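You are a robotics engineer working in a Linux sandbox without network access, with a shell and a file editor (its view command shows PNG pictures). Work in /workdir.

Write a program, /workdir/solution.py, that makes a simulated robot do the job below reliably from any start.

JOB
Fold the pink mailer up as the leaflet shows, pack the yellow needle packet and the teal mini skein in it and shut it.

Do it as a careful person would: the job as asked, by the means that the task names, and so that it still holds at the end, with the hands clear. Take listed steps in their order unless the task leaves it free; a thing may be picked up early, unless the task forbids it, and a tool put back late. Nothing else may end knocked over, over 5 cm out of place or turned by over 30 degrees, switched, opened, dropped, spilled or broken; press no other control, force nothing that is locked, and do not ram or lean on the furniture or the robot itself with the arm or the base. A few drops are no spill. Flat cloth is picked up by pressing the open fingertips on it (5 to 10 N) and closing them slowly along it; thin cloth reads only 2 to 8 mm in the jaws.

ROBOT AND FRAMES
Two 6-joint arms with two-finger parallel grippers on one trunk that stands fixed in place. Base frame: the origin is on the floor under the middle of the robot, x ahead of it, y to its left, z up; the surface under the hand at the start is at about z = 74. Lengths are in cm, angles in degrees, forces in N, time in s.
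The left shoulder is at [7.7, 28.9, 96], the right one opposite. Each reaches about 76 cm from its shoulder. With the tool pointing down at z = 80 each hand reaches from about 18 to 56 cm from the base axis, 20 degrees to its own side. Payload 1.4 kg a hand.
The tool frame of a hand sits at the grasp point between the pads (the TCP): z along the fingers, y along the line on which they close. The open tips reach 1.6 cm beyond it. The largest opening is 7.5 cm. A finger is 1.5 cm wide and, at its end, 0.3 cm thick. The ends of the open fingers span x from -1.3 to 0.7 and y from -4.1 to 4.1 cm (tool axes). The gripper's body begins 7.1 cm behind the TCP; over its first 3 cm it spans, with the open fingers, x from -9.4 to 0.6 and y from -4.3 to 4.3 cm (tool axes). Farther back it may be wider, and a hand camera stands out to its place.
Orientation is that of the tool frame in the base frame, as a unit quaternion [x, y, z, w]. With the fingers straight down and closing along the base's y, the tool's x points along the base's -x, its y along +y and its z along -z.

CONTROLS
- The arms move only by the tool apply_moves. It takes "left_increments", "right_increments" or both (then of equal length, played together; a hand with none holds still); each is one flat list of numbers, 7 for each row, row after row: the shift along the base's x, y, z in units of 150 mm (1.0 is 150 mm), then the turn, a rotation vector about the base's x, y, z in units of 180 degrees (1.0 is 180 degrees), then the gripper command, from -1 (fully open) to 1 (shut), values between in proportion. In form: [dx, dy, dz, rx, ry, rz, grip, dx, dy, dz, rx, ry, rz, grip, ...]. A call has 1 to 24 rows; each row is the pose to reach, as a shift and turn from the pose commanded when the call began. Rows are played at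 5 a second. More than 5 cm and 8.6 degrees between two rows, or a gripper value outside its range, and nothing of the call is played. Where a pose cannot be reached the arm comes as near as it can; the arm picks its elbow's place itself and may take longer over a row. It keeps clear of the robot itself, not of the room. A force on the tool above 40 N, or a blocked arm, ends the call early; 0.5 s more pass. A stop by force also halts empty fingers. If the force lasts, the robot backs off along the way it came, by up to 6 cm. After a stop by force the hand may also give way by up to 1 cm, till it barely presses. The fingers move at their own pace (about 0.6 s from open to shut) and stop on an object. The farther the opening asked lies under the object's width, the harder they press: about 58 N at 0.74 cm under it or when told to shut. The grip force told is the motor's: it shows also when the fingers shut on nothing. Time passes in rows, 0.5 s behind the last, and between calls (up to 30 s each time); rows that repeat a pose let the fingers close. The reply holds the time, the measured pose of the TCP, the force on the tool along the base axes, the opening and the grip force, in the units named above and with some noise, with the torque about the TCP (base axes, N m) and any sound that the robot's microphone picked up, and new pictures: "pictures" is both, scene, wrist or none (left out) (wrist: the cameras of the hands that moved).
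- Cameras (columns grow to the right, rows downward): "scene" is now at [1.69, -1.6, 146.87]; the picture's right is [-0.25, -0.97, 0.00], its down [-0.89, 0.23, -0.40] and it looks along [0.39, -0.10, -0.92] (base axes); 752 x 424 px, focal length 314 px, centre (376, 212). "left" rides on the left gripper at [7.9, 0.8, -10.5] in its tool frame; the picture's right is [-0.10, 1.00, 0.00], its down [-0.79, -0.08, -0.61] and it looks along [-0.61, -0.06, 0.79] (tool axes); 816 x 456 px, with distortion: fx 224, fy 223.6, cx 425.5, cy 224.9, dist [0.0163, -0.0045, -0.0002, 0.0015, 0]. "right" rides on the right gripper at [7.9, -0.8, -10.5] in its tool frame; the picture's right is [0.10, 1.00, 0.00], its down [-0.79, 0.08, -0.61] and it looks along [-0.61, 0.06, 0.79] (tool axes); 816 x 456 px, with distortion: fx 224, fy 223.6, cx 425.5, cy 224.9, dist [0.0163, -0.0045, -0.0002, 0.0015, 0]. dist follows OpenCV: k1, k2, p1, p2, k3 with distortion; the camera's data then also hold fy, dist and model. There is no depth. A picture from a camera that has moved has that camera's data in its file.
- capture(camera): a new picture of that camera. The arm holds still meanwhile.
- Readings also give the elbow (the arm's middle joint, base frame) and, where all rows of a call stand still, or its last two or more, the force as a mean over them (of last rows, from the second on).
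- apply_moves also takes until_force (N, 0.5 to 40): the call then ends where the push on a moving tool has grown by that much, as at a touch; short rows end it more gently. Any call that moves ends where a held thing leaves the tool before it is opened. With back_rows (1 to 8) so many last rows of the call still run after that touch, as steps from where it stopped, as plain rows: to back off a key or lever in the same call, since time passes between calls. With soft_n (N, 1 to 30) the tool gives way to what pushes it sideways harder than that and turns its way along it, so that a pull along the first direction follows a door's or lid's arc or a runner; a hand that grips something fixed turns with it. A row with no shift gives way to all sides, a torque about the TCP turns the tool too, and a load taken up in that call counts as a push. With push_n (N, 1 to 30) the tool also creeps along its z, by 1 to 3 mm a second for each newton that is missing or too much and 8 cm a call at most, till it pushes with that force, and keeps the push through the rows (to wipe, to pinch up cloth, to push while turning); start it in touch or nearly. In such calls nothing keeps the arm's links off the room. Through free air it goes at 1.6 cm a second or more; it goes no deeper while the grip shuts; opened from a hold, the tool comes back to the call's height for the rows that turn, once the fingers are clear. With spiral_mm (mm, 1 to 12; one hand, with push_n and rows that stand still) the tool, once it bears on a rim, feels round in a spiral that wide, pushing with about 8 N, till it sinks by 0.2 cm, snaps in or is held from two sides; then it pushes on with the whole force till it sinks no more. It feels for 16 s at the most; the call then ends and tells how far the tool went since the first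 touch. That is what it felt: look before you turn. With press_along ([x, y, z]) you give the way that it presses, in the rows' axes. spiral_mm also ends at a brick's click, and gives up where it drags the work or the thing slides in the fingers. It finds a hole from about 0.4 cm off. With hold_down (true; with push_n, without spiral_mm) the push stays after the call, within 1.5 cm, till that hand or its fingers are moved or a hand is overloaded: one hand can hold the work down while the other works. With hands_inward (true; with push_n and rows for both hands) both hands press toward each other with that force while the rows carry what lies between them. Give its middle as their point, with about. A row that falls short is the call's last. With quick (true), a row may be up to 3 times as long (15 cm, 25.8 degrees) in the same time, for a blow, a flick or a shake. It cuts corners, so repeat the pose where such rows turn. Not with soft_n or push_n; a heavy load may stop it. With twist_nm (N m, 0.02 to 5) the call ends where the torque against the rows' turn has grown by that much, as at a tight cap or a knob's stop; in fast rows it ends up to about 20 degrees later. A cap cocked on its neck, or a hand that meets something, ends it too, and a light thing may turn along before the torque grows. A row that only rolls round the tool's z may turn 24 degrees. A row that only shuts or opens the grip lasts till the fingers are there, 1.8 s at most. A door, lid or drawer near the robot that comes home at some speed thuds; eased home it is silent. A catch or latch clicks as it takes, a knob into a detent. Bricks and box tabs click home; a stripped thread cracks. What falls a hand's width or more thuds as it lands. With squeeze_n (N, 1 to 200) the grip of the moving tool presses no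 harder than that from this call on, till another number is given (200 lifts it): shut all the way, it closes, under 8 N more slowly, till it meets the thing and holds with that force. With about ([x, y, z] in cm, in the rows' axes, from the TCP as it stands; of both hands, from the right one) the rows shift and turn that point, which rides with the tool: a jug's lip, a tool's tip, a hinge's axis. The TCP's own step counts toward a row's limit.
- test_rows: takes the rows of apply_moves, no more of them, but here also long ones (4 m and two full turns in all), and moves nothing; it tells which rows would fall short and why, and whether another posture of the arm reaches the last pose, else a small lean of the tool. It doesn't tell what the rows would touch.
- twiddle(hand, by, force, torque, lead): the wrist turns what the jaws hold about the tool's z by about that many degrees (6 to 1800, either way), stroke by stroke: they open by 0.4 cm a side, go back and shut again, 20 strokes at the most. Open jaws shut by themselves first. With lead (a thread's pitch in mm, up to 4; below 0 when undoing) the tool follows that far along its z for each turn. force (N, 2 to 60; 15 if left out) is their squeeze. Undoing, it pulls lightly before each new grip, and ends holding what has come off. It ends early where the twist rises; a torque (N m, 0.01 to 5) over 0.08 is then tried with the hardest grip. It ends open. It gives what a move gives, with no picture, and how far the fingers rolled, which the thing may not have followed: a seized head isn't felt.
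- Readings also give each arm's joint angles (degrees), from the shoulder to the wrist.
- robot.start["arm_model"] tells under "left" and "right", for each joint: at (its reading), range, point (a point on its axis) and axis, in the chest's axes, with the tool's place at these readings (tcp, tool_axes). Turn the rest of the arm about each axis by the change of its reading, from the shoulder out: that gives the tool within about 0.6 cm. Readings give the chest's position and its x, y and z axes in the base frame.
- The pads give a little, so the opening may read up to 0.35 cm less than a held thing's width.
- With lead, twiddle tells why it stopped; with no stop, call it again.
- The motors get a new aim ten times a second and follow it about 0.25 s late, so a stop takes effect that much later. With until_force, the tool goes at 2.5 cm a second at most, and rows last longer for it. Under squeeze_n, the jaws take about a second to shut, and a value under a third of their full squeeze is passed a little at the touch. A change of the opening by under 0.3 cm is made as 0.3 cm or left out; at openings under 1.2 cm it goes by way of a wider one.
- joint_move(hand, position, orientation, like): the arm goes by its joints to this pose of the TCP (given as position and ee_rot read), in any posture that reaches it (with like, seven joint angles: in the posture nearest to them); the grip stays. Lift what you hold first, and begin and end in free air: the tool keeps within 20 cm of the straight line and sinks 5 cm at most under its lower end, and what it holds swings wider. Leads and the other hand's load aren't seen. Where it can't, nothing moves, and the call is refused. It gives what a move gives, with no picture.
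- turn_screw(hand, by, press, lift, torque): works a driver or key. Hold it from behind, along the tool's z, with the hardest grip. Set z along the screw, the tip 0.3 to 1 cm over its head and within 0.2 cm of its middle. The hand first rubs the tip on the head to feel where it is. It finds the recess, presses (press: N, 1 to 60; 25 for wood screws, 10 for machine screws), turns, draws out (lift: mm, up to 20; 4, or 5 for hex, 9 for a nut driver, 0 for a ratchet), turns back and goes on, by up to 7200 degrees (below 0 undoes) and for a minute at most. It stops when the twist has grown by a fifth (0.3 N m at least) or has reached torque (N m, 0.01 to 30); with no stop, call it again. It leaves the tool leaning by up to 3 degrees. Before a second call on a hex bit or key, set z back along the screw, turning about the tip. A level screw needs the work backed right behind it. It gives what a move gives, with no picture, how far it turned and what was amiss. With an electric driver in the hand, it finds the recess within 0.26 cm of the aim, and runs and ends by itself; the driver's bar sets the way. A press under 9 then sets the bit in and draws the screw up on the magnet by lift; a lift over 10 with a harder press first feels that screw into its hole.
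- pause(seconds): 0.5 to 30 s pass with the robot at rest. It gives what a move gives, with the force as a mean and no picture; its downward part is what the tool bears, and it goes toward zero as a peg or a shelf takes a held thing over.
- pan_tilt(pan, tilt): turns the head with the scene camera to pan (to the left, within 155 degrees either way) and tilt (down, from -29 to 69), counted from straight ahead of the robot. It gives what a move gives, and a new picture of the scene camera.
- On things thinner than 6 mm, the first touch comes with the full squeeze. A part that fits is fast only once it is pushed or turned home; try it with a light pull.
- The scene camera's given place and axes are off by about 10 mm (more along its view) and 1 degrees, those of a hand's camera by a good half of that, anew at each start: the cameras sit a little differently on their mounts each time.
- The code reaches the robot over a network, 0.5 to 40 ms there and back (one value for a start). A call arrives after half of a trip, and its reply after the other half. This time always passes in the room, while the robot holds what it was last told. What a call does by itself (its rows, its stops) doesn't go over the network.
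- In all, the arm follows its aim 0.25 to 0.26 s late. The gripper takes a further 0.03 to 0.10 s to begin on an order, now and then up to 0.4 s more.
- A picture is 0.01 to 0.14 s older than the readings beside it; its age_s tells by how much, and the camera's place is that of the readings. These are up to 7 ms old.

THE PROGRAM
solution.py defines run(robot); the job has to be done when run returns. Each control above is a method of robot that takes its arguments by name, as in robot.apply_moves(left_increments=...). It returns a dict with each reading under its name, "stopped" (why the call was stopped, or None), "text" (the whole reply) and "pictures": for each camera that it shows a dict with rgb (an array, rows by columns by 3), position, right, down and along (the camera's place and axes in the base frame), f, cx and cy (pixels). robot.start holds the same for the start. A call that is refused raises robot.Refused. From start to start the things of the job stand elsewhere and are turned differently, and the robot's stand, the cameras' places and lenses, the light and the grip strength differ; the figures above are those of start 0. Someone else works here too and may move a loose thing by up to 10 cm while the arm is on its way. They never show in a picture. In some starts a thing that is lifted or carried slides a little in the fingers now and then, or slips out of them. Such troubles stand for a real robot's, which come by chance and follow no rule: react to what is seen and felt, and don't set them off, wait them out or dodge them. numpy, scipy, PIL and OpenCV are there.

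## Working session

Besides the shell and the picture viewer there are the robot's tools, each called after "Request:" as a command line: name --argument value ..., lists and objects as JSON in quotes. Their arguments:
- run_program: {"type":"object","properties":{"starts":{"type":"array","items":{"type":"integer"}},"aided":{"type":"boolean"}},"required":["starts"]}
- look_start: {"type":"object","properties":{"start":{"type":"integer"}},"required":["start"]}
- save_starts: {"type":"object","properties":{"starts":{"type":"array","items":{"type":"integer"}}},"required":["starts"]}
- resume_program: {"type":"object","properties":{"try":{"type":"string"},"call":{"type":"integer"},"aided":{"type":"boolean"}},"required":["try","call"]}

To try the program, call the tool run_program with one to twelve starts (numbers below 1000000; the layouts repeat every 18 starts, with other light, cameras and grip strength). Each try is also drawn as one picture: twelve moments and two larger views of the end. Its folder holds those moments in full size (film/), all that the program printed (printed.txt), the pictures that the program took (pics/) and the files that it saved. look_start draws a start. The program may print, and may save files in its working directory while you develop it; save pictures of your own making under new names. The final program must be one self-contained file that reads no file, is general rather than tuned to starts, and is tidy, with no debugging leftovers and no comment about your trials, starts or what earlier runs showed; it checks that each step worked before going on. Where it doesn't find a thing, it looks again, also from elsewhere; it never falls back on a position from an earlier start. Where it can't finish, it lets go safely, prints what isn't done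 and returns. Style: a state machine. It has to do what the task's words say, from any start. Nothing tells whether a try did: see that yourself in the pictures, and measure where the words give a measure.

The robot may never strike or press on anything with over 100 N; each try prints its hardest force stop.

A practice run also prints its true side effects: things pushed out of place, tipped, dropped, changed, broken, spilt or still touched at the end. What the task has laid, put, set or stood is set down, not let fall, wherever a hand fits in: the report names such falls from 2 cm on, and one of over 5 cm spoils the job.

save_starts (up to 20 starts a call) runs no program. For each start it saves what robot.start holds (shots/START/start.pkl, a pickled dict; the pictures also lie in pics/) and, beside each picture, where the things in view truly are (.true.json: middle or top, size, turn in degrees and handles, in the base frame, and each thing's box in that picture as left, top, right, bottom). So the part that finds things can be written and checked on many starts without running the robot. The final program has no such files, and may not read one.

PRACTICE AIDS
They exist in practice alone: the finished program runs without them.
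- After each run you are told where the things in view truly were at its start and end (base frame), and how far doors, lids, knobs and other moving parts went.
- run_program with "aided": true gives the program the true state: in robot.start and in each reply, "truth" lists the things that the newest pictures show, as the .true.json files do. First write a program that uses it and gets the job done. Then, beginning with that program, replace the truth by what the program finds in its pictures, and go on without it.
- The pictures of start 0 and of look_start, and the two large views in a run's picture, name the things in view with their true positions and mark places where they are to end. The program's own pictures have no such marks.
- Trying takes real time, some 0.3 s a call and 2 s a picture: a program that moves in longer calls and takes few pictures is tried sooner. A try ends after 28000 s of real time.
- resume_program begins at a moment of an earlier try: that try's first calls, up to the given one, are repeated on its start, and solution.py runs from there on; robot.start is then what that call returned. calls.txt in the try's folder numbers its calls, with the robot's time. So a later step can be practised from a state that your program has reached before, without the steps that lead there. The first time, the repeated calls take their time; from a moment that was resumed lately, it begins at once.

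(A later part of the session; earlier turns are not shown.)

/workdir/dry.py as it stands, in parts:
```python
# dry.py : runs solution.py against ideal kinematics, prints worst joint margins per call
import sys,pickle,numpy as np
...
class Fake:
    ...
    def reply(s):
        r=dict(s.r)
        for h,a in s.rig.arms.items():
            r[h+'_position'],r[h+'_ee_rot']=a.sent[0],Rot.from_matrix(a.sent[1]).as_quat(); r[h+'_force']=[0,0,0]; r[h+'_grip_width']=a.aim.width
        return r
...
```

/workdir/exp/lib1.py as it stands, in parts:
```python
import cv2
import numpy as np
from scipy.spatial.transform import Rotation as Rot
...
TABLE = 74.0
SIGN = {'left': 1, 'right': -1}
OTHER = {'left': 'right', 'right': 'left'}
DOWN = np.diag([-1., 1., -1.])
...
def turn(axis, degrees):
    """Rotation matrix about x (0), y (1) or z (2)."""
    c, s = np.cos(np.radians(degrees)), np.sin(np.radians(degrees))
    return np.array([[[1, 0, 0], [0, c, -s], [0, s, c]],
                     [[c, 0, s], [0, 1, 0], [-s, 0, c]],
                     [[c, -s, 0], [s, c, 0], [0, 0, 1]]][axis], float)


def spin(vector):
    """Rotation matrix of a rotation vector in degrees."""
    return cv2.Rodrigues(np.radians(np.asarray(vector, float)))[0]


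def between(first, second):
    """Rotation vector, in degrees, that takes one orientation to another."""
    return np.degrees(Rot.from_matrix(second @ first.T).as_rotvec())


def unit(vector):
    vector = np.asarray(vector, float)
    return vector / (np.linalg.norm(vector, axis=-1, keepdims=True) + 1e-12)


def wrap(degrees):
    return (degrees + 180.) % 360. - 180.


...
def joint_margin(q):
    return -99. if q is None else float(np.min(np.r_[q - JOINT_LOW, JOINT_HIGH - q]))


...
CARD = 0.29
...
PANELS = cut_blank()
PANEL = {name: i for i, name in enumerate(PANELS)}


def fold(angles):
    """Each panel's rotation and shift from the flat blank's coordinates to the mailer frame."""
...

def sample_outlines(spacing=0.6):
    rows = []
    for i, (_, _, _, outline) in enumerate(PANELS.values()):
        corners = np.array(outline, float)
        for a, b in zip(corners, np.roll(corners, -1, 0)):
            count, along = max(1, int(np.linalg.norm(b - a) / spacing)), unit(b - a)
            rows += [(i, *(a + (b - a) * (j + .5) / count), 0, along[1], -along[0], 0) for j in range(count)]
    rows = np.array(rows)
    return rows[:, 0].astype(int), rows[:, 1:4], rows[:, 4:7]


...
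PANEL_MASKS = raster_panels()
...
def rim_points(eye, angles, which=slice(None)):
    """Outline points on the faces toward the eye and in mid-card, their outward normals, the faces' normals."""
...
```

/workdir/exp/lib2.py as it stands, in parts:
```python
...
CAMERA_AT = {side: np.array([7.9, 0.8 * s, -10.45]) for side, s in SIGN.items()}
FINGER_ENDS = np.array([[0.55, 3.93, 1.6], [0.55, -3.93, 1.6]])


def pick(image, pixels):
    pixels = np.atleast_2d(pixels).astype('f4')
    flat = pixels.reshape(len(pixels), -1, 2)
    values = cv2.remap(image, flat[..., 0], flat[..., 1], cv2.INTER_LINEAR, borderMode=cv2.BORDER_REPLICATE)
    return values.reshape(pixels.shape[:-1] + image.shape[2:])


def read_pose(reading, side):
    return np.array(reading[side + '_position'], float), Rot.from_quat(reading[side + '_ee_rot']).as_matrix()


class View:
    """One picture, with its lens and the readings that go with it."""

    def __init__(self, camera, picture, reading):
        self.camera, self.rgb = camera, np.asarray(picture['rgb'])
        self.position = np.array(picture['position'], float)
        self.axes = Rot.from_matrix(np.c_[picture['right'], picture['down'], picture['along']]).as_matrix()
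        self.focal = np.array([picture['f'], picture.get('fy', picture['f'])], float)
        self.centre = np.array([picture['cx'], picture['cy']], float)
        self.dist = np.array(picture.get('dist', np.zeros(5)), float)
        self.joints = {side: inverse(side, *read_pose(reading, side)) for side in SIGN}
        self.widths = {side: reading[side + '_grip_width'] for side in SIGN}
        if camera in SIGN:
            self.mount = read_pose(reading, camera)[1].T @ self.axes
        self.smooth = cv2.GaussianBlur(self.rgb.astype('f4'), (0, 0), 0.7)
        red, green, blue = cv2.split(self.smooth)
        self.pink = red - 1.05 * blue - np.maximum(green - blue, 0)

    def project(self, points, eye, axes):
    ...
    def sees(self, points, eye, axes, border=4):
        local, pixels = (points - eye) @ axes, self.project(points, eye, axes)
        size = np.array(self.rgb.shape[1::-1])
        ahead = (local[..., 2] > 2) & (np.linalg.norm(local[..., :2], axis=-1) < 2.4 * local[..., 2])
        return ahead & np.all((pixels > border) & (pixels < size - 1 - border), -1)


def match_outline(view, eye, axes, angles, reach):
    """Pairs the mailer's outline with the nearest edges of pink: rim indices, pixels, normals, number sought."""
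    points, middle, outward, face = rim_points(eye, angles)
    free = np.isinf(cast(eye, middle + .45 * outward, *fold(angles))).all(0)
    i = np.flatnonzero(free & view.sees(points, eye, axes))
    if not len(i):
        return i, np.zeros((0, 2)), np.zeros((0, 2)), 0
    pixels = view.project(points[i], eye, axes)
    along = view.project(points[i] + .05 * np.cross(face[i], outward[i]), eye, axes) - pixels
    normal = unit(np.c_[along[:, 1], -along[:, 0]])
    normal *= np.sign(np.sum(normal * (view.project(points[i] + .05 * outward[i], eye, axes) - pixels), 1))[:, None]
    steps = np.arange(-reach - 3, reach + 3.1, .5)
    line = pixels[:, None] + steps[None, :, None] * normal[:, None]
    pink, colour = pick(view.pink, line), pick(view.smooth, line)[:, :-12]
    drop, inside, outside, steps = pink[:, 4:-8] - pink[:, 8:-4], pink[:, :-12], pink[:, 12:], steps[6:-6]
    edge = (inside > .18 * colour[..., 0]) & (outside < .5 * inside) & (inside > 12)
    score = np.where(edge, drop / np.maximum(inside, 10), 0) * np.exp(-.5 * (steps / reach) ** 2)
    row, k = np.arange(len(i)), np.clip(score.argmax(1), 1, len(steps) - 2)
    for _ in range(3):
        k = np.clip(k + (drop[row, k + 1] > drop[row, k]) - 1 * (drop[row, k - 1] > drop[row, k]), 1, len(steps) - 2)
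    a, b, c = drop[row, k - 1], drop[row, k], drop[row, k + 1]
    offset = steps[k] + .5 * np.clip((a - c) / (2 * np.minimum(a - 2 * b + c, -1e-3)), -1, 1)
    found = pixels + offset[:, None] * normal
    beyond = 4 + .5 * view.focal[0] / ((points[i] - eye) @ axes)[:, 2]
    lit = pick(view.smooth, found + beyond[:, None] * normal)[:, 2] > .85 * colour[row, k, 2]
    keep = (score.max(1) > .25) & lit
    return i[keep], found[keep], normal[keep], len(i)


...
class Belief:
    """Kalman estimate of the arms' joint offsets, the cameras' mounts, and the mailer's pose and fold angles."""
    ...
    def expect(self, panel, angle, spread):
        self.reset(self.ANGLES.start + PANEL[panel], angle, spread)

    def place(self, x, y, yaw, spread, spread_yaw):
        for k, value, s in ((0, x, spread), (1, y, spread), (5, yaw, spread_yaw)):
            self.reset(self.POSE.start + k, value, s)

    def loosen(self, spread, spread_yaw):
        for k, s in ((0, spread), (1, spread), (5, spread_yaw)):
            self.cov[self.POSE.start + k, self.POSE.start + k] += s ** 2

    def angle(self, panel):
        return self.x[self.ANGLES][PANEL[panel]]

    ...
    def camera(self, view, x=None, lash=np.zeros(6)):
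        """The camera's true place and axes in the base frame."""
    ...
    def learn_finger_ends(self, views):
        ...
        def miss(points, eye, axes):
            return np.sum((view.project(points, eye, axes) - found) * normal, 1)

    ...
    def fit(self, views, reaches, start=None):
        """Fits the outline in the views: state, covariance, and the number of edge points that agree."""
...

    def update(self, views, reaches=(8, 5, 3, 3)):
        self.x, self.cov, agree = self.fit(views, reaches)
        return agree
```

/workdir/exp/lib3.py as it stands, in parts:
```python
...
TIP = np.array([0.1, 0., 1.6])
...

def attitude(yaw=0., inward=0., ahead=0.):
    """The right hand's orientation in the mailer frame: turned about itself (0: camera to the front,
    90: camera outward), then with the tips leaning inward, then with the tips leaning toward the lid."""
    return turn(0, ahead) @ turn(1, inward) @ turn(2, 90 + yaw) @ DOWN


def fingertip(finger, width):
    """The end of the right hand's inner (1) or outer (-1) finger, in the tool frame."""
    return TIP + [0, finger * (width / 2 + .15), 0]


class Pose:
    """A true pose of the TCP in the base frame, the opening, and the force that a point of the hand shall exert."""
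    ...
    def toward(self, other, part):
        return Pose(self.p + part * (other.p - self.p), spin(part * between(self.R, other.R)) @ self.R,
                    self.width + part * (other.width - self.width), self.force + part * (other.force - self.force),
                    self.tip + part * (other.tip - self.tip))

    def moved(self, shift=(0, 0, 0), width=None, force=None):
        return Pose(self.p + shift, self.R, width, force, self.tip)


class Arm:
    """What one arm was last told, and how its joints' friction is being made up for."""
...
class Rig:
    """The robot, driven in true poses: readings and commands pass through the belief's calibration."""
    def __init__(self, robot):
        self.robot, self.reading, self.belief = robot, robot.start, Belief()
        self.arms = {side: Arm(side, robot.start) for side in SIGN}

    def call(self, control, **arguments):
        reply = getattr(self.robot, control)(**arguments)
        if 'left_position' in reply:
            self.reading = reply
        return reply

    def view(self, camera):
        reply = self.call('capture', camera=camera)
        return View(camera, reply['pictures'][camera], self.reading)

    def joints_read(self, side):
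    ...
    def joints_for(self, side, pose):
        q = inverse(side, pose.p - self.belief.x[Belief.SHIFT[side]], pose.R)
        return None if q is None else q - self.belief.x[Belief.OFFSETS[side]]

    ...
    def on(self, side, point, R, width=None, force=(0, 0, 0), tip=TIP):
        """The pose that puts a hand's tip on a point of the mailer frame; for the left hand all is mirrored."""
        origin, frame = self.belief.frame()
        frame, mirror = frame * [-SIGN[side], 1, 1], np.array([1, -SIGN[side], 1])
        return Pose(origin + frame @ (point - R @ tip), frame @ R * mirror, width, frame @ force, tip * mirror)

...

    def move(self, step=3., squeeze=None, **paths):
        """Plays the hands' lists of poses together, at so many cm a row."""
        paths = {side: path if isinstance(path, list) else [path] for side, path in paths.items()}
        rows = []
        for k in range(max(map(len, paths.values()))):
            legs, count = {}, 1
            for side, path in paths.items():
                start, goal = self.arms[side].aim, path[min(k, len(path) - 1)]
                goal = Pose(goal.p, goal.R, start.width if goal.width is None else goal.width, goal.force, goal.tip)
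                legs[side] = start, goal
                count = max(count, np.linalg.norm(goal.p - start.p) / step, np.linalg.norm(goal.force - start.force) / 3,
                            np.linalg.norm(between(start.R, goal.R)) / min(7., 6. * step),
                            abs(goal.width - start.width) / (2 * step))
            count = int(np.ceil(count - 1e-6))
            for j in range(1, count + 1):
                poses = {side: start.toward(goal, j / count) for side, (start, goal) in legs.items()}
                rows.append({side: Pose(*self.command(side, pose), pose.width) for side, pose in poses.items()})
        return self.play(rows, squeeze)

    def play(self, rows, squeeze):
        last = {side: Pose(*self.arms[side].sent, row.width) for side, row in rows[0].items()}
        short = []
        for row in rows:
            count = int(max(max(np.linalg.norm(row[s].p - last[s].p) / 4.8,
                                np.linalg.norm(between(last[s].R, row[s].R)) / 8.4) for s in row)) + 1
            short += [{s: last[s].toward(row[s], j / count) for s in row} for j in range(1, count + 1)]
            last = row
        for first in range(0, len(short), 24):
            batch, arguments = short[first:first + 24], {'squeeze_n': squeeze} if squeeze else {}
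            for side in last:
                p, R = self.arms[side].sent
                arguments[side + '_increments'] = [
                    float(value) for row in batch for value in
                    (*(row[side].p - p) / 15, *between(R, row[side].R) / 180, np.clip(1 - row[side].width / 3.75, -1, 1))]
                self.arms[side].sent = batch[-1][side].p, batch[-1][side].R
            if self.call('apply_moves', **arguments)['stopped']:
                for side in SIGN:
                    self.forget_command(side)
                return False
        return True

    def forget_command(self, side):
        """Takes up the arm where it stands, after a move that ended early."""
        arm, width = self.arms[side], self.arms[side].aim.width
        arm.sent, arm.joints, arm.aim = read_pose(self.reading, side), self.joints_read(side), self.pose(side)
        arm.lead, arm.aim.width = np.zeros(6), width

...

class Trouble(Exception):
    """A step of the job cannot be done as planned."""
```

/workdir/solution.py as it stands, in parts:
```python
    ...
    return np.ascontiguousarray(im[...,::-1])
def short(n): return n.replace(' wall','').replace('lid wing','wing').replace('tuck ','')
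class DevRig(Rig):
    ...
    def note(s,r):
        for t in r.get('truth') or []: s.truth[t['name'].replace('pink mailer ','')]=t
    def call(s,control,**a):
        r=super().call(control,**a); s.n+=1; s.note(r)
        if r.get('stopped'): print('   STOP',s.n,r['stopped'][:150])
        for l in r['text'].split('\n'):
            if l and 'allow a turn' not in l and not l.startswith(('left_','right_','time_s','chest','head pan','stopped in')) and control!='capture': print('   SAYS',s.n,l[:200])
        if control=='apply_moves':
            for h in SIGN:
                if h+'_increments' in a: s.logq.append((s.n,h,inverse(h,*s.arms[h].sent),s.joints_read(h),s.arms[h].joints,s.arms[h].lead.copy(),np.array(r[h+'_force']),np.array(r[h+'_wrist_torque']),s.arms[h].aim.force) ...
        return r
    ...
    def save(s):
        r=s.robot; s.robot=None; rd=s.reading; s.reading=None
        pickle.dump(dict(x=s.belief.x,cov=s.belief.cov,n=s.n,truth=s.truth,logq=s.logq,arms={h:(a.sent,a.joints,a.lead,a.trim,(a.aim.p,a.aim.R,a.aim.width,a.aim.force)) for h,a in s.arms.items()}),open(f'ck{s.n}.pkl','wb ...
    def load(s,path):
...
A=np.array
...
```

```bash
cd /workdir
python3 - <<'E'
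s=open('lib1.py').read()
s=s.replace("import cv2\n","import re\n\nimport cv2\n")
s=s.replace('''def sample_outlines(spacing=0.6):''','''def panel_corners(angles):
    """Each panel's outline in the mailer frame."""
    return [outline @ R.T + shift for outline, R, shift in zip(OUTLINES, *fold(angles))]


def sample_outlines(spacing=0.6):''')
s=s.replace('''PANEL = {name: i for i, name in enumerate(PANELS)}
''','''PANEL = {name: i for i, name in enumerate(PANELS)}
OUTLINES = [np.c_[outline, np.zeros(len(outline))] for _, _, _, outline in PANELS.values()]
''')
open('lib1.py','w').write(s)

s=open('lib2.py').read()
s=s.replace('''FINGER_ENDS = np.array([[0.55, 3.93, 1.6], [0.55, -3.93, 1.6]])
''','''FINGER_ENDS = np.array([[0.55, 3.93, 1.6], [0.55, -3.93, 1.6]])
TABLE_TINT = np.array([.14, 0., .16])
ITEMS = {'skein': np.array([8.8, 3.5, 3.6]), 'packet': np.array([8.5, 2.4, 1.7])}
PLAN_X, PLAN_Y = np.meshgrid(np.arange(0, 90, .5), np.arange(-70, 70, .5), indexing='ij')
''')
s=s.replace('''class View:
    """One picture, with its lens and the readings that go with it."""

    def __init__(self, camera, picture, reading):
''','''def white_balance(rgb):
    """Channel gains that give the table, the bluest large surface in view, its usual tint."""
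    pixels = cv2.resize(np.asarray(rgb), None, fx=.125, fy=.125, interpolation=cv2.INTER_AREA).reshape(-1, 3) + 1.
    pixels = pixels[pixels.min(1) > .45 * np.quantile(pixels[:, 1], .8)]
    tint = np.log(pixels / pixels[:, 1:2])
    lilac = tint[:, 2] + .3 * tint[:, 0]
    mode = tint[np.argsort(lilac)[int(.95 * len(lilac))]]
    for _ in range(6):
        mode = np.median(tint[abs(tint - mode).max(1) < .06], 0)
    return np.exp(TABLE_TINT - mode).astype('f4')


def climb(score, x, units, steps=(4, 2, 1, .5)):
    """Pattern search: moves x by multiples of the rows of units for as long as the score grows."""
    best = score(x)
    for step in steps:
        for _ in range(6):
            before = best
            for move in units * step:
                for trial in (x + move, x - move):
                    value = score(trial)
                    if value > best:
                        best, x = value, trial
                        break
            if best == before:
                break
    return best, x


class View:
    """One picture, with its lens, the readings that go with it, and its pixels sorted by colour."""

    def __init__(self, camera, picture, reading, gains):
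''')
s=s.replace('''        self.smooth = cv2.GaussianBlur(self.rgb.astype('f4'), (0, 0), 0.7)
        red, green, blue = cv2.split(self.smooth)
        self.pink = red - 1.05 * blue - np.maximum(green - blue, 0)
''','''        self.smooth = cv2.GaussianBlur(self.rgb.astype('f4') * gains, (0, 0), 0.7)
        red, green, blue = cv2.split(self.smooth)
        self.pink = red - 1.05 * blue - np.maximum(green - blue, 0)
        red, green, blue = cv2.split(cv2.GaussianBlur(self.smooth, (0, 0), 0.8) + 1)
        warm, cool, lit = np.log(red / green), np.log(blue / green), np.maximum(red, green) > 22
        self.colours = {'card': lit & (warm > .25) & (cool > -.16) & (warm - cool > .2),
                        'table': lit & (warm > .05) & (warm < .27) & (cool > .085) & (cool < .28),
                        'skein': lit & (warm < -.3) & (cool > -.3) & (cool < .15),
                        'packet': lit & (warm > .08) & (warm < .4) & (cool < -.4)}
        self.evidence = {}
''')
s=s.replace('''

def match_outline(''','''
    def silhouette(self, polygons, eye, axes):
        """The mask, at half size, that these polygons in space cover."""
        pixels = self.project(np.concatenate(polygons), eye, axes)
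        pixels = np.round((pixels - .5) * 4).astype(np.int32)
        mask, first = np.zeros(np.array(self.rgb.shape[:2]) // 2, np.uint8), 0
        for polygon in polygons:
            cv2.fillPoly(mask, [pixels[first:first + len(polygon)]], 1, shift=3)
            first += len(polygon)
        return mask

    def support(self, colour, polygons, eye, axes, middle):
        """How well a thing of this shape covers its colour and spares the background, in square cm."""
        if colour not in self.evidence:
            against = self.colours['table'] | self.colours['card']
            weight = np.where(self.colours[colour], 1, np.where(against, -1, -.4 * (self.smooth[..., 1] > 70)))
            self.evidence[colour] = cv2.resize(weight.astype('f4'), None, fx=.5, fy=.5, interpolation=cv2.INTER_AREA)
        mask = self.silhouette(polygons, eye, axes)
        covered = cv2.mean(self.evidence[colour], mask)[0] * cv2.countNonZero(mask)
        return covered * (2 * np.linalg.norm(middle - eye) / self.focal[0]) ** 2

    def plan(self, mask, eye, axes, height=0.):
        """A mask as seen from straight above, on the grid PLAN_X, PLAN_Y, if all lay this high over the table."""
        points = np.stack([PLAN_X, PLAN_Y, np.full(PLAN_X.shape, TABLE + height)], -1)
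        return pick(mask.astype('f4'), self.project(points, eye, axes)) * self.sees(points, eye, axes, 1)


def item_faces(name, place):
    """The faces of a box as large as the item, lying at x, y with a yaw."""
    ring = np.array([[-1, -1], [1, -1], [1, 1], [-1, 1]])
    faces = [np.insert(ring, axis, sign, 1) for axis in range(3) for sign in (-1, 1)]
    middle = np.array([place[0], place[1], TABLE + ITEMS[name][2] / 2])
    return [middle + (face * ITEMS[name] / 2) @ turn(2, place[2]).T for face in faces]


def find_item(name, sights):
    """The item's x, y and yaw from (view, eye, axes) triples; None if no view shows it."""
    view, eye, axes = max(sights, key=lambda s: s[0].plan(s[0].colours[name], *s[1:]).sum())
    plan = view.plan(view.colours[name], eye, axes, ITEMS[name][2] / 2)
    peak = np.unravel_index(cv2.GaussianBlur(plan, (0, 0), 5).argmax(), plan.shape)
    blob = (plan > .5) & (np.hypot(PLAN_X - PLAN_X[peak], PLAN_Y - PLAN_Y[peak]) < 9)
    if blob.sum() < 1.3 * ITEMS[name][0] * ITEMS[name][1]:
        return None
    middle = np.array([PLAN_X[blob].mean(), PLAN_Y[blob].mean(), TABLE])

    def score(place):
        faces = item_faces(name, place)
        return sum(view.support(name, faces, eye, axes, middle) for view, eye, axes in sights)

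    start = max((np.r_[middle[:2], yaw] for yaw in range(-90, 90, 15)), key=score)
    x, y, yaw = climb(score, start, np.diag([.2, .2, 2.]))[1]
    return np.array([x, y, (yaw + 90) % 180 - 90])


def match_outline(''')
s=s[:s.index("    def update(self, views")]+'''    def update(self, views, reaches=(8, 5, 3, 3)):
        for side in SIGN:
            for block, spread in ((self.SHIFT[side], .04), (self.OFFSETS[side], .03)):
                self.cov[block, block] += spread ** 2 * np.eye(block.stop - block.start)
        self.x, self.cov, agree = self.fit(views, reaches)
        return agree

    def polygons(self, x=None):
        """The panels' outlines in the base frame."""
        origin, frame = self.frame(x)
        return [origin + corners @ frame.T for corners in panel_corners((self.x if x is None else x)[self.ANGLES])]

    def misfit(self, view):
        """The share of the mailer's silhouette that shows table, or that card next to it sticks out by."""
        mask = view.silhouette(self.polygons(), *self.camera(view))
        inner, outer, around = (cv2.morphologyEx(mask, kind, np.ones((size, size), 'u1')) > 0 for kind, size in
                                ((cv2.MORPH_ERODE, 3), (cv2.MORPH_DILATE, 3), (cv2.MORPH_DILATE, 13)))
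        table, card = (view.colours[colour][:2 * len(mask):2, :2 * len(mask.T):2] for colour in ('table', 'card'))
        if np.sum(card & inner) < .1 * inner.sum():
            return 1.
        return (np.sum(table & inner) + np.sum(card & around & ~outer)) / max(inner.sum(), 1)

    def locate(self, view):
        """Searches the whole table for the mailer as it is thought to be folded."""
        eye, axes = self.camera(view)
        seen = view.plan(view.colours['card'], eye, axes) - view.plan(view.colours['table'], eye, axes)
        seen = cv2.copyMakeBorder(seen, 50, 50, 50, 50, cv2.BORDER_CONSTANT)
        trial, best = self.x.copy(), (-np.inf,)
        trial[self.POSE][:2] = 40, 0
        for yaw in range(-180, 180, 5):
            trial[self.POSE][5] = yaw
            mask = cv2.resize(view.silhouette(self.polygons(trial), eye, axes), None, fx=2, fy=2)
            _, value, _, (column, row) = cv2.minMaxLoc(cv2.matchTemplate(seen, view.plan(mask, eye, axes), cv2.TM_CCORR))
            best = max(best, (value, 40 + (row - 50) / 2, (column - 50) / 2, wrap(yaw + 90) - 90))
        self.place(*best[1:], 1, 3)

    def choose(self, views, outcomes):
        """Takes on the outcome (panel: angle) whose silhouette fits the views best, with pose and angles adjusted."""
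        cameras, middle, results = [self.camera(view) for view in views], self.frame()[0], []
        for outcome in outcomes:
            expected, free = self.x.copy(), [self.ANGLES.start + PANEL[panel] for panel in outcome]
            expected[free] = list(outcome.values())

            def score(x):
                polygons = self.polygons(x)
                return (sum(view.support('card', polygons, *camera, middle) for view, camera in zip(views, cameras))
                        - .15 * np.sum(abs(x - expected)[free]))

            units = np.eye(len(expected))[[*(self.POSE.start + np.array([0, 1, 5])), *free]]
            results.append((*climb(score, expected, units * np.c_[[.25, .25, 1] + [3] * len(free)]), outcome))
        _, x, outcome = max(results, key=lambda result: result[0])
        self.place(*x[self.POSE][[0, 1, 5]], .5, 1.5)
        for panel in outcome:
            self.expect(panel, x[self.ANGLES][PANEL[panel]], 4)
'''
open('lib2.py','w').write(s)

s=open('lib3.py').read()
s=s.replace('''def attitude(yaw=0.''','''class Trouble(Exception):
    """A step of the job cannot be done as planned."""


class Slipped(Trouble):
    """What the hand carried has left it."""


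def attitude(yaw=0.''',1)
s=s[:s.rindex("\n\nclass Trouble")]
s=s.replace('''        self.arms = {side: Arm(side, robot.start) for side in SIGN}
''','''        self.arms, self.gains = {side: Arm(side, robot.start) for side in SIGN}, {}
''')
s=s.replace('''        reply = self.call('capture', camera=camera)
        return View(camera, reply['pictures'][camera], self.reading)
''','''        picture = self.call('capture', camera=camera)['pictures'][camera]
        if camera not in self.gains:
            self.gains[camera] = white_balance(picture['rgb'])
        return View(camera, picture, self.reading, self.gains[camera])

    def wait(self, seconds):
        self.call('pause', seconds=seconds)
''')
s=s.replace("def move(self, step=3., squeeze=None, **paths):","def move(self, step=3., squeeze=None, carrying=False, **paths):")
s=s.replace("return self.play(rows, squeeze)","self.play(rows, squeeze, carrying)")
a,b=s.index("    def play("),s.index("    def forget_command")
s=s[:a]+'''    def short_rows(self, rows):
        """The rows, with more between them where a step would be too long."""
        last, short = {side: Pose(*self.arms[side].sent, row.width) for side, row in rows[0].items()}, []
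        for row in rows:
            count = int(max(max(np.linalg.norm(row[s].p - last[s].p) / 4.8,
                                np.linalg.norm(between(last[s].R, row[s].R)) / 8.4) for s in row)) + 1
            short += [{s: last[s].toward(row[s], j / count) for s in row} for j in range(1, count + 1)]
            last = row
        return short

    def play(self, rows, squeeze, carrying):
        """Sends the rows. Card that slides out from between the fingers ends a call, but not the move."""
        stops = 0
        while rows:
            rows, arguments = self.short_rows(rows), {'squeeze_n': squeeze} if squeeze else {}
            batch, rows = rows[:24], rows[24:]
            for side in batch[0]:
                p, R = self.arms[side].sent
                arguments[side + '_increments'] = [
                    float(value) for row in batch for value in
                    (*(row[side].p - p) / 15, *between(R, row[side].R) / 180, np.clip(1 - row[side].width / 3.75, -1, 1))]
            stopped = self.call('apply_moves', **arguments)['stopped']
            for side, row in batch[-1].items():
                self.arms[side].sent = row.p, row.R
            if stopped:
                stops, slid, number = stops + 1, 'left the tool' in stopped, re.search(r'row (\\d+)', stopped)
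                if carrying or not slid or stops > 8:
                    for side in SIGN:
                        self.forget_command(side)
                    raise (Slipped if slid else Trouble)(stopped)
                holding = {side: Pose(*arm.sent, arm.aim.width) for side, arm in self.arms.items()}
                rows = [{**holding, **row} for row in batch[int(number[1]) - 1 if number else 0:] + rows]
                for side, arm in self.arms.items():
                    arm.sent = read_pose(self.reading, side)

'''+s[b:]
open('lib3.py','w').write(s)
E
tail -32 lib3.py
```

```text
                if carrying or not slid or stops > 8:
                    for side in SIGN:
                        self.forget_command(side)
                    raise (Slipped if slid else Trouble)(stopped)
                holding = {side: Pose(*arm.sent, arm.aim.width) for side, arm in self.arms.items()}
                rows = [{**holding, **row} for row in batch[int(number[1]) - 1 if number else 0:] + rows]
                for side, arm in self.arms.items():
                    arm.sent = read_pose(self.reading, side)

    def forget_command(self, side):
        """Takes up the arm where it stands, after a move that ended early."""
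        arm, width = self.arms[side], self.arms[side].aim.width
        arm.sent, arm.joints, arm.aim = read_pose(self.reading, side), self.joints_read(side), self.pose(side)
        arm.lead, arm.aim.width = np.zeros(6), width

    def miss(self, side):
        now, aim = self.pose(side), self.arms[side].aim
        return now.p + now.R @ TIP - aim.p - aim.R @ TIP

    def settle(self, *sides, within=0.1):
        """Nudges free hands until their tips are where they were sent."""
        for _ in range(4):
            off = [side for side in sides if np.linalg.norm(self.miss(side)) > within]
            if not off:
                return
            for side in off:
                arm = self.arms[side]
                error = arm.joints - self.joints_read(side)
                lead = np.clip(arm.lead + np.where(abs(error) > .15 * FRICTION + .05, 8 * error, 0), -FRICTION, FRICTION)
                arm.trim = np.clip(arm.trim + np.where(abs(lead - arm.lead) < .1 * FRICTION, .7 * error, 0), -1.5, 1.5)
                arm.lead = lead
            self.move(**{side: self.arms[side].aim for side in off})
```

```bash
cd /workdir && cat > job.py <<'E'
from lib3 import *

# ---------------------------------------------------------------- the job
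# Points and attitudes are written for the right hand; Rig.on mirrors them for the left.

SQUARE = -90.
WALLS_X, TRAY_X = 44.5, 36.5
HINGE = np.array([0, 5.9, 6.455])
PALM = np.array([.4, 0, -7.])
HAND_CORNERS = np.array([[x, y, z] for x, z in ((.6, -6.3), (-9.4, -6.3), (-9.4, -9.5), (10.4, -10.4), (10.4, -13.3))
                         for y in ((-1.5, 1.5) if x > 1 else (-4.3, 4.3))])


def cos_sin(degrees):
    return np.cos(np.radians(degrees)), np.sin(np.radians(degrees))


def side_wall_point(angles, distance):
    """u, v, z of a point on the inner side wall, this far from its crease, and the wall's direction there."""
    point, direction = np.array([9.33, 0, CARD / 2]), 0
    for angle, length in zip(angles, (6.3, .7, distance)):
        direction += angle
        point = point + length * np.insert(cos_sin(direction), 1, 0)
    return point, direction


def plan_mask(polygons, margin):
    """What these polygons cover from above, with a margin in cm, on the grid PLAN_X, PLAN_Y."""
    mask = np.zeros(PLAN_X.shape, np.uint8)
    for polygon in polygons:
        cv2.fillPoly(mask, [np.round(2 * (polygon[:, 1::-1] - [PLAN_Y[0, 0], PLAN_X[0, 0]])).astype(np.int32)], 1)
    return cv2.dilate(mask, cv2.getStructuringElement(cv2.MORPH_ELLIPSE, (int(4 * margin) + 1,) * 2)) > 0


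class Job(Rig):
    """State machine. Each state does one step; then the robot looks, and what it sees decides the next state."""

    def __init__(self, robot):
        super().__init__(robot)
        self.items, self.locked, self.tries = {}, set(), {}
        self.outcomes, self.exits, self.clicks = [{}], {}, 0
        self.table, self.flat_x, self.near_edge = None, None, None

    def call(self, control, **arguments):
        reply = super().call(control, **arguments)
        self.clicks += reply['text'].count('click')
        return reply

    # ------------------------------------------------------------ state machine

    def run(self):
        state = ('explore',)
        while state:
            self.tries[state] = self.tries.get(state, 0) + 1
            if self.tries[state] > (9 if state == ('align',) else 5):
                return print('Not done: gave up at the step', *state)
            self.step(state)
            state = self.next_state()
        print('Done: the mailer is folded, packed and shut.')

    def step(self, state):
        self.outcomes = [{}]
        try:
            getattr(self, state[0])(*state[1:])
        except Trouble as trouble:
            print(*state, 'was cut short:', trouble)
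            self.back_off()
        self.withdraw()
        if self.table is not None:
            self.review()

    def next_state(self):
        angle, tried = self.belief.angle, lambda *state: self.tries.get(state, 0)
        if self.table is None:
            return 'explore',
        if not tried('calibrate'):
            return 'calibrate',
        if len(self.locked) == 2 and angle('lid') > 84 and all(map(self.is_packed, ITEMS)):
            return None
        for name in ITEMS:
            if name not in self.items:
                return 'search', name
            if not self.is_packed(name) and self.is_in_the_way(name):
                return 'park', name
        if angle('back') < 20:
            return ('lift_back',) if self.stands_at(self.flat_x, 1.3, 3) else ('align',)
        if not self.locked:
            if angle('back') < 68 or angle('front') < 30 and not self.stands_at(WALLS_X, 3, 8):
                return 'set_back',
            if angle('front') < 68:
                return 'raise_front',
        if len(self.locked) < 2:
            if not self.stands_at(WALLS_X + 1, 4, 9):
                return 'shift', WALLS_X
            sides = [side for side in ('right', 'left') if side not in self.locked]
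            for side in sides:
                if min(angle(side + ' back ear'), angle(side + ' front ear')) < 60:
                    return 'fold_ears', side
            if not self.locked and min(angle('back'), angle('front')) < 81 and tried('square_up') < 2:
                return 'square_up',
            return 'roll_side', sides[0]
        if angle('flap') < 45:
            return 'bend_flap',
        for side in ('right', 'left'):
            if angle(side + ' wing') < 87:
                return 'bend_wing', side
        if not self.stands_at(TRAY_X, 2, 6):
            return 'shift', TRAY_X
        for name in ITEMS:
            if not self.is_packed(name):
                return 'pack', name
        return 'shut',

    def stands_at(self, x, within, within_yaw):
        pose = self.belief.x[Belief.POSE]
        return abs(pose[0] - x) < within and abs(pose[1]) < 1.5 * within and abs(wrap(pose[5] - SQUARE)) < within_yaw

    def foresee(self, *outcomes):
        """Notes how the step may leave the panels; it may also leave them as they are."""
        self.outcomes = [*outcomes, {panel: self.belief.angle(panel) for panel in outcomes[0]}]

    # ------------------------------------------------------------ looking

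    def lookout(self, side):
        """A pose beside the mailer from which the hand's camera sees all of it."""
        x, y = self.belief.frame()[0][:2]
        R = turn(2, SQUARE) @ attitude(10, 20, 10)
        R = R if side == 'right' else R * np.outer([1, -1, 1], [1, -1, 1])
        tip = [np.clip(x, 34, 47) - 5, np.clip(y, -10, 10) + 19 * SIGN[side], TABLE + 14]
        return Pose(tip - R @ TIP, R, 7.5)

    def move_aside(self):
        self.move(squeeze=200, **{side: Pose([28, 40 * s, 102], DOWN, 7.5) for side, s in SIGN.items()})

    def back_off(self):
        """Eases off, loosens the grip and draws back each hand that has no way out of its own."""
        for side, arm in self.arms.items():
            if side not in self.exits:
                now = self.pose(side).moved(width=min(7.5, self.reading[side + '_grip_width'] + 1.5))
                try:
                    self.move(step=1.5, squeeze=200, **{side: [now, now.moved([0, 0, 3] - 5 * now.R[:, 2])]})
                except Trouble as trouble:
                    print('Could not draw back:', trouble)

    def withdraw(self):
        """Takes the working hand away from the mailer, then the one that holds it."""
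        for side in sorted(SIGN, key=lambda side: side in self.exits):
            for path in self.exits.pop(side, []) + [self.lookout(side)]:
                try:
                    self.move(step=1.5 if isinstance(path, list) else 3, squeeze=200, **{side: path})
                except Trouble as trouble:
                    print('Could not withdraw:', trouble)

    def review(self):
        """Finds out where the mailer and the items are and how the panels stand."""
        belief = self.belief
        views = [self.view(camera) for camera in ('scene', 'left', 'right')]
        belief.unsettle(1.5)
        belief.choose(views, self.outcomes)
        if belief.misfit(views[0]) > .12:
            belief.locate(views[0])
            belief.choose(views, self.outcomes)
        belief.update(views, (12, 8, 5, 3, 3))
        for name in ITEMS:
            place = find_item(name, [(views[0], *belief.camera(views[0]))])
            if place is not None:
                self.items[name] = place

    def glance(self, side):
        """Looks again just before a touch, through the hand's own camera."""
        view = self.view(side)
        if self.belief.misfit(view) > .12:
            raise Trouble('the mailer is no longer where it was')
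        self.belief.loosen(.2, .5)
        self.belief.update([view])

    def explore(self):
        """Finds the blank, and how much of the table is free."""
        self.move_aside()
        pan, tilt = ((0, 60), (0, 50), (20, 60), (-20, 60), (0, 68))[self.tries['explore',] - 1]
        self.call('pan_tilt', pan=pan, tilt=tilt)
        view = self.view('scene')
        self.belief.locate(view)
        self.belief.choose([view], [{}])
        if self.belief.misfit(view) > .12:
            raise Trouble('the blank is not in view')
        seen = view.plan(np.any(list(view.colours.values()), 0), *self.belief.camera(view)) > .5
        seen = cv2.morphologyEx(seen.astype('u1'), cv2.MORPH_CLOSE, np.ones((5, 5), 'u1'))
        seen = cv2.morphologyEx(seen, cv2.MORPH_OPEN, np.ones((9, 9), 'u1'))
        outline = max(cv2.findContours(seen, cv2.RETR_EXTERNAL, cv2.CHAIN_APPROX_SIMPLE)[0], key=cv2.contourArea)
        self.table = cv2.fillPoly(np.zeros_like(seen), [cv2.convexHull(outline)], 1) > 0
        ahead, strip = PLAN_X[:, 0], abs(PLAN_Y[0]) < 13
        self.near_edge = ahead[self.table[:, strip].all(1).argmax()]
        far = np.append(ahead[(ahead > 56) & (seen[:, strip].mean(1) < .85)], 90)[0]
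        self.flat_x = float(np.clip(max(far - 32, self.near_edge + 5), 30.5, 34))

    def calibrate(self):
        """Looks at the flat blank from many sides to learn how far hands and cameras are from their readings."""
        belief, views = self.belief, []
        x, y = belief.frame()[0][:2]
        middle = np.array([np.clip(x, 37, 42), np.clip(y, -6, 6), TABLE])
        for side, s in SIGN.items():
            own = []
            for u, v, z, yaw, inward, ahead in ((10, -3, 13, 20, 0, 0), (9, 1, 8, 80, 15, 0), (6, 3, 7, 40, 35, 10),
                                                (6, 0, 8, -10, 30, 0), (9, 0, 7, 0, -10, 20), (12, 3, 18, 90, 40, -5)):
                R = turn(2, SQUARE) @ attitude(yaw, inward, ahead) * np.outer([1, -s, 1], [1, -s, 1])
                self.move(**{side: Pose(middle + [v, s * u, z] - R @ TIP, R, 7.5)})
                own.append(self.view(side))
            self.move(**{side: self.lookout(side)})
            belief.learn_finger_ends(own)
            views += own
        views.append(self.view('scene'))
        belief.loosen(1, 2)
        before = belief.x.copy(), belief.cov.copy()
        for view in views[::-1]:
            belief.aim_camera(view)
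            belief.update([view], (12, 8, 5, 3, 3))
        start, (belief.x, belief.cov) = belief.x, before
        belief.x, belief.cov, _ = belief.fit(views, (8, 5, 3, 3), start)

    # ------------------------------------------------------------ the items

    def is_packed(self, name):
        origin, frame = self.belief.frame()
        u, v = (self.items[name][:2] - origin[:2]) @ frame[:2, :2] if name in self.items else (99, 99)
        return len(self.locked) == 2 and abs(u) < 8 and abs(v) < 5.3

    def work_area(self):
        """Where the mailer and the hands will pass, on the grid PLAN_X, PLAN_Y."""
        area = (abs(PLAN_Y) < 28) | (abs(PLAN_Y) < 35) & (PLAN_X > 42)
        if self.belief.angle('back') < 20:
            now, trial = self.belief.x[Belief.POSE], self.belief.x.copy()
            for part in np.linspace(0, 1, 13):
                trial[Belief.POSE] = now + part * ([self.flat_x, 0, *now[2:5], SQUARE] - now)
                area |= plan_mask(self.belief.polygons(trial), 1.5)
        return area

    def is_in_the_way(self, name):
        if self.choose_grasp(name, packing=True) is None:
            return True
        return len(self.locked) < 2 and np.any(self.work_area() & plan_mask(item_faces(name, self.items[name]), 0))

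    def is_clear(self, side, pose):
        """Whether the arm reaches this pose with room to spare, clear of the robot's stand and the mailer."""
        q = self.joints_for(side, pose)
        corners = pose.p + HAND_CORNERS @ pose.R.T
        if joint_margin(q) < 4 or q[2] < 28 or np.any((corners[:, 0] < 17.5) & (corners[:, 2] < 87)):
            return False
        origin, frame = self.belief.frame()
        rim = rim_points(np.zeros(3), self.belief.x[Belief.ANGLES])[1]
        x, y, z = ((origin + rim[rim[:, 2] > 1] @ frame.T - pose.p) @ pose.R).T
        return not np.any((abs(y) < 6) & (z < 2.5) & (x > np.maximum(1.3 * z - 3.5, -10.5)) & (x < np.where(z < -9, 11.5, 1.5)))

    def item_pose(self, place, tilt, height, width):
        R = turn(2, place[2]) @ tilt
        return Pose([place[0], place[1], TABLE + height] - R @ TIP, R, width)

    def choose_grasp(self, name, packing=False):
        """The hand, and its orientation relative to the item, that suit best; None if there are none."""
        place, options = self.items[name], []
        side = 'left' if place[1] > 0 else 'right'
        for flip in (0, 180):
            for lean in (32,) if packing else (15, 0, 32, -15, 45, -32):
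                for sway in (0,) if packing else (0, 10, -10, 20, -20, 30, -30):
                    tilt = turn(2, flip) @ turn(0, sway) @ turn(1, -lean) @ DOWN
                    if all(self.is_clear(side, self.item_pose(place, tilt, height, 6.5)) for height in (.8, 7)):
                        options.append((abs(lean - 15) + 5 * abs(sway) + abs(wrap(place[2] + flip)) / 4, flip, tilt))
        return (side, *min(options, key=lambda option: option[0])[1:]) if options else None

    def take(self, name, packing=False):
        """Grips the item where it lies."""
        grasp = self.choose_grasp(name, packing)
        if grasp is None:
            raise Trouble(f'no hand gets at the {name}')
        side, flip, tilt = grasp
        for _ in range(3):
            place = self.items[name]
            self.move(**{side: self.item_pose(place, tilt, 7, 6.5)})
            view = self.view(side)
            found = find_item(name, [(view, *self.belief.camera(view))])
            if found is None:
                del self.items[name]
                raise Trouble(f'the {name} is no longer where it was')
            self.items[name] = found
            if np.hypot(*(found - place)[:2]) > 4 or abs(found[2] - place[2]) % 165 > 15 or abs(found[2] - place[2]) > 90:
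                if np.hypot(*(found - place)[:2]) > 4 or 15 < abs(found[2] - place[2]) < 165:
                    raise Trouble(f'the {name} has moved')
                found = found + [0, 0, 180 * np.sign(place[2])]
            break
        self.move(step=1.5, **{side: [self.item_pose(found, tilt, height, 6.5) for height in (4, .8)]})
        self.move(squeeze=18, **{side: self.item_pose(found, tilt, .8, 0)})
        if not 1.2 < self.reading[side + '_grip_width'] < 4.5:
            raise Trouble(f'the {name} is not in the jaws')
        del self.items[name]
        self.move(step=1.5, carrying=True, **{side: self.item_pose(found, tilt, 2.3, 0)})
        return side, flip, tilt

    def search(self, name):
        """Looks for an item that is not in view, with the arms out of the way and then from the hands."""
        attempt = self.tries['search', name] - 1
        self.move(**{side: Pose([(28, 20, 36)[attempt % 3], (40, 48, 24)[attempt % 3] * s, 102], DOWN, 7.5)
                     for side, s in SIGN.items()})
        views = [self.view(camera) for camera in ('scene', 'left', 'right')]
        place = find_item(name, [(view, *self.belief.camera(view)) for view in views])
        if place is not None:
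            self.items[name], self.tries['search', name] = place, 0

    def park(self, name):
        """Sets the item down beside the work, where it is easy to take again."""
        s = 1 if self.items[name][1] > 0 else -1
        taken = ~self.table | self.work_area()
        for other in set(self.items) - {name}:
            taken |= plan_mask(item_faces(other, self.items[other]), 5)
        crowded = cv2.blur(taken.astype('f4'), (13, 23))
        cost = np.hypot(2 * (PLAN_X - 35), PLAN_Y - 37 * s) + 300 * crowded + 100 * (PLAN_X < 34)
        x, y = PLAN_X.flat[cost.argmin()], PLAN_Y.flat[cost.argmin()]
        side, flip, tilt = self.take(name)
        spot = (x, y, -flip)
        self.move(step=2, carrying=True, **{side: self.item_pose(spot, tilt, 2.3, 0)})
        self.move(step=.7, carrying=True, **{side: self.item_pose(spot, tilt, .8, 0)})
        self.move(squeeze=200, **{side: self.item_pose(spot, tilt, .8, 6.5)})
        self.move(**{side: self.item_pose(spot, tilt, 8, 6.5)})
        self.items[name] = np.array([x, y, 0.])

    def pack(self, name):
        """Carries the item over the side wall and lays it on the tray's floor."""
        side = self.take(name, packing=True)[0]
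        origin, frame = self.belief.frame()
        u, opening = 3., self.reading[side + '_grip_width'] + 1.8
        for other in filter(self.is_packed, self.items):
            u = 3. * SIGN[side] * np.sign((self.items[other][:2] - origin[:2]) @ frame[:2, 0])

        def at(u, v, z, width=0.):
            return self.on(side, (u, v, z), attitude(0, 0, 32), width)

        self.move(step=2, carrying=True, **{side: [at(18, -2, 2.3), at(17, -2, 6), at(15, -4, 8.5), at(u, -4, 8.5),
                                                   at(u, -.6, 8.2), at(u, .4, 7)]})
        self.move(step=1, carrying=True, **{side: at(u, .4, 1.1)})
        self.move(squeeze=200, **{side: at(u, .4, 1.1, opening)})
        self.move(**{side: [at(u, -1, 6, opening), at(u, -4, 10, opening), at(14, -4, 12, opening)]})

    # ------------------------------------------------------------ holding and moving the mailer

    def align(self):
        """One stroke that drags the flat blank toward its working place, under two fingertips."""
        now = self.belief.x[Belief.POSE][[0, 1, 5]]
        way = np.array([self.flat_x, 0, SQUARE]) - now
        way *= min(1, 38 / max(abs(way[2]), 1))
        spots = np.array([(u, v, 0) for u in np.arange(-20, 21, 2.5) for v in np.arange(-10, 28, 2.5)])
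        room = cv2.erode(PANEL_MASKS.any(0).astype('u1'), np.ones((31, 31), 'u1'))
        spots = spots[room[(10 * spots[:, 1] + 150).astype(int), (10 * spots[:, 0] + 250).astype(int)] > 0]
        tracks = np.array([spots @ turn(2, yaw).T + [x, y, TABLE + CARD] for x, y, yaw in
                           now + np.outer(np.linspace(0, 1, 7), way)])
        x, y = tracks[..., 0], tracks[..., 1]
        strain = np.maximum(max(29, self.near_edge + 2) - x, x - 45).max(0).clip(0)
        apart = (y[:, :, None] - y[:, None, :]).min(0)
        worth = -abs(apart - 26) - 4 * (strain[:, None] + strain) - .3 * abs(y[3][:, None] + y[3])
        chosen = dict(zip(SIGN, np.unravel_index(worth.argmax(), worth.shape)))

        def press(side, k, height=0., force=(0, 0, 0)):
            R = turn(0, -10 * SIGN[side]) @ DOWN
            return Pose(tracks[k, chosen[side]] + [0, 0, height] - R @ TIP, R, 0, force)

        def pull(side, k):
            return 6 * (.5 * unit(tracks[k, chosen[side]] - tracks[k - 1, chosen[side]]) - [0, 0, 1])

        self.move(**{side: [press(side, 0, 10), press(side, 0, 3)] for side in SIGN})
        self.glance('right')
        self.move(step=.7, **{side: [press(side, 0, .2), press(side, 0, 0, (0, 0, -6))] for side in SIGN})
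        self.move(step=1, **{side: [press(side, k, 0, pull(side, k)) for k in range(1, 7)] for side in SIGN})
        self.move(step=1, **{side: press(side, 6, 0, pull(side, 6) - 3 * self.miss(side) * [1, 1, 0]) for side in SIGN})
        self.belief.place(*now + way, 1, 3)
        self.move(step=1, **{side: [press(side, 6, .3), press(side, 6, 5)] for side in SIGN})

    def hold_base(self, side, u, v, R=attitude(90, 35, 2), force=10):
        """Pins the base to the table with the shut fingers."""
        way = [self.on(side, point, R, 0) for point in ((u + 5, -1, 11), (u, -1, 4), (u, v, 2), (u, v, .4))]
        self.move(**{side: way[:3]})
        self.exits[side] = [way[:0:-1], way[0]]
        self.move(step=.7, **{side: [way[3], self.on(side, (u, v, .2), R, 0, (0, 0, -force))]})

    def hold_tray(self, side, x):
        """Grips the front wall, slides the tray to this distance from the robot and presses it down."""
        def at(width, z=3.2, force=0):
            return self.on(side, (2.6, -5.9, z), attitude(90, 42, 0), width, (0, 0, -force))

        self.move(**{side: at(4, 10)})
        self.glance(side)
        self.move(step=1.5, **{side: at(4)})
        self.move(squeeze=200, **{side: at(0)})
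        if not self.stands_at(x, 1, 3):
            self.belief.place(x, 0, SQUARE, .4, 1.5)
            self.move(step=1.5, **{side: at(0)})
        self.exits[side] = [[at(0), at(4)], at(4, 10)]
        self.move(**{side: at(0, force=10)})

    def shift(self, x):
        self.hold_tray('left', x)

    def feel_table(self, side, pose, tip=TIP):
        """The height at which this fingertip just clears the table."""
        self.move(step=.6, **{side: [pose, pose.moved(force=(0, 0, -4))]})
        now = self.pose(side)
        return (now.p + now.R @ (tip * [1, -SIGN[side], 1]))[2] - TABLE + .2

    def pinch_up(self, side, crease, away, length, R, finger, top, squeeze=14, press=23, behind=.7):
        """Lifts a flat panel's edge: one finger pins the card behind the crease, the other closes on the edge."""
        away = np.array([*away, 0.])
        anchor, axis = np.array([*crease, .2]) - behind * away, np.cross(away, [0, 0, 1])

        def at(angle, width=None, force=0, height=0):
            edge = length * np.array(cos_sin(angle)) + [behind, -CARD]
            tilted = spin(axis * np.degrees(np.arctan2(edge[1], edge[0]))) @ R
            tip = fingertip(finger, width or np.linalg.norm(edge) - .15)
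            return self.on(side, anchor + [0, 0, height], tilted, width or 3, (0, 0, -force), tip)

        self.move(**{side: [at(0, 7.5, height=8), at(0, 7.5, height=2.5)]})
        self.glance(side)
        self.move(step=.5, **{side: [at(0, 7.5), at(0, 7.5, 8)]})
        self.move(squeeze=squeeze, **{side: at(0, force=press)})
        self.move(step=.4, **{side: [at(angle, force=press) for angle in np.linspace(0, top, 7)[1:]]})
        self.wait(12)
        pose = self.arms[side].aim
        self.move(squeeze=200, **{side: pose.moved(width=7.5)})
        self.move(**{side: pose.moved((0, 0, 4), 7.5)})

    # ------------------------------------------------------------ back and front wall

    def lift_back(self):
        """Slides a finger under the lid's right wing and swings lid and back wall up by it."""
        self.foresee({'back': 45, 'lid': 1, 'right wing': 13}, {'back': 0, 'lid': 0, 'right wing': 10})
        lower = fingertip(-1, 7.5)

        def flat(u, z):
            return self.on('right', (u, 18.5, z), attitude(0, 66), 7.5, tip=lower)

        def swung(angle, u=11, force=2.3):
            c, s = cos_sin(angle)
            return self.on('right', (u, 5.9 + 13 * c, 13 * s), attitude(0, 66, angle / 2), 7.5,
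                           (0, -force * s, force * c), lower)

        self.pinch_up('right', (8.2, 19), (1, 0), 5.48, attitude(0, 0, 28), 1, 35, behind=.9)
        self.move(right=flat(17, 4))
        self.hold_base('left', 0, 0, attitude(75, 15, 22), 14)
        floor = self.feel_table('right', flat(15.5, .6), lower)
        self.move(step=.7, right=[flat(15, floor), flat(11.2, floor)])
        self.move(step=1.5, right=[swung(angle) for angle in range(10, 96, 17)])
        self.wait(5)
        self.move(step=1.5, right=[swung(80, force=0), swung(60, force=0), swung(42, force=0), swung(42, 18, 0)])

    def set_back(self):
        """Takes the back wall by its ear, draws the blank away from the robot and overfolds the wall."""
        self.foresee({'back': 82, 'lid': 0, 'right back ear': 0}, {'back': 55, 'lid': 0, 'right back ear': 0})
        now = self.belief.angle('back')

        def at(angle, lean=None, width=0, out=0, force=0):
            R, (c, s) = attitude(-90, 30, (lean or angle) - 90), cos_sin(angle)
            return self.on('right', [12.2, 5.9 + 3.5 * c, .15 + 3.5 * s] - out * R[:, 2], R, width, (0, 0, -force))

        lean = max(now, 68)
        self.move(right=[self.on('right', (24, 6, 13), attitude(-10, 35, 5), 5), at(now, lean, 5, 8)])
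        self.glance('right')
        self.move(step=1, right=at(now, lean, 5))
        self.move(squeeze=200, right=at(max(now, 55), lean))
        self.move(right=at(max(now, 72)))
        self.belief.place(WALLS_X, 0, SQUARE, 1, 3)
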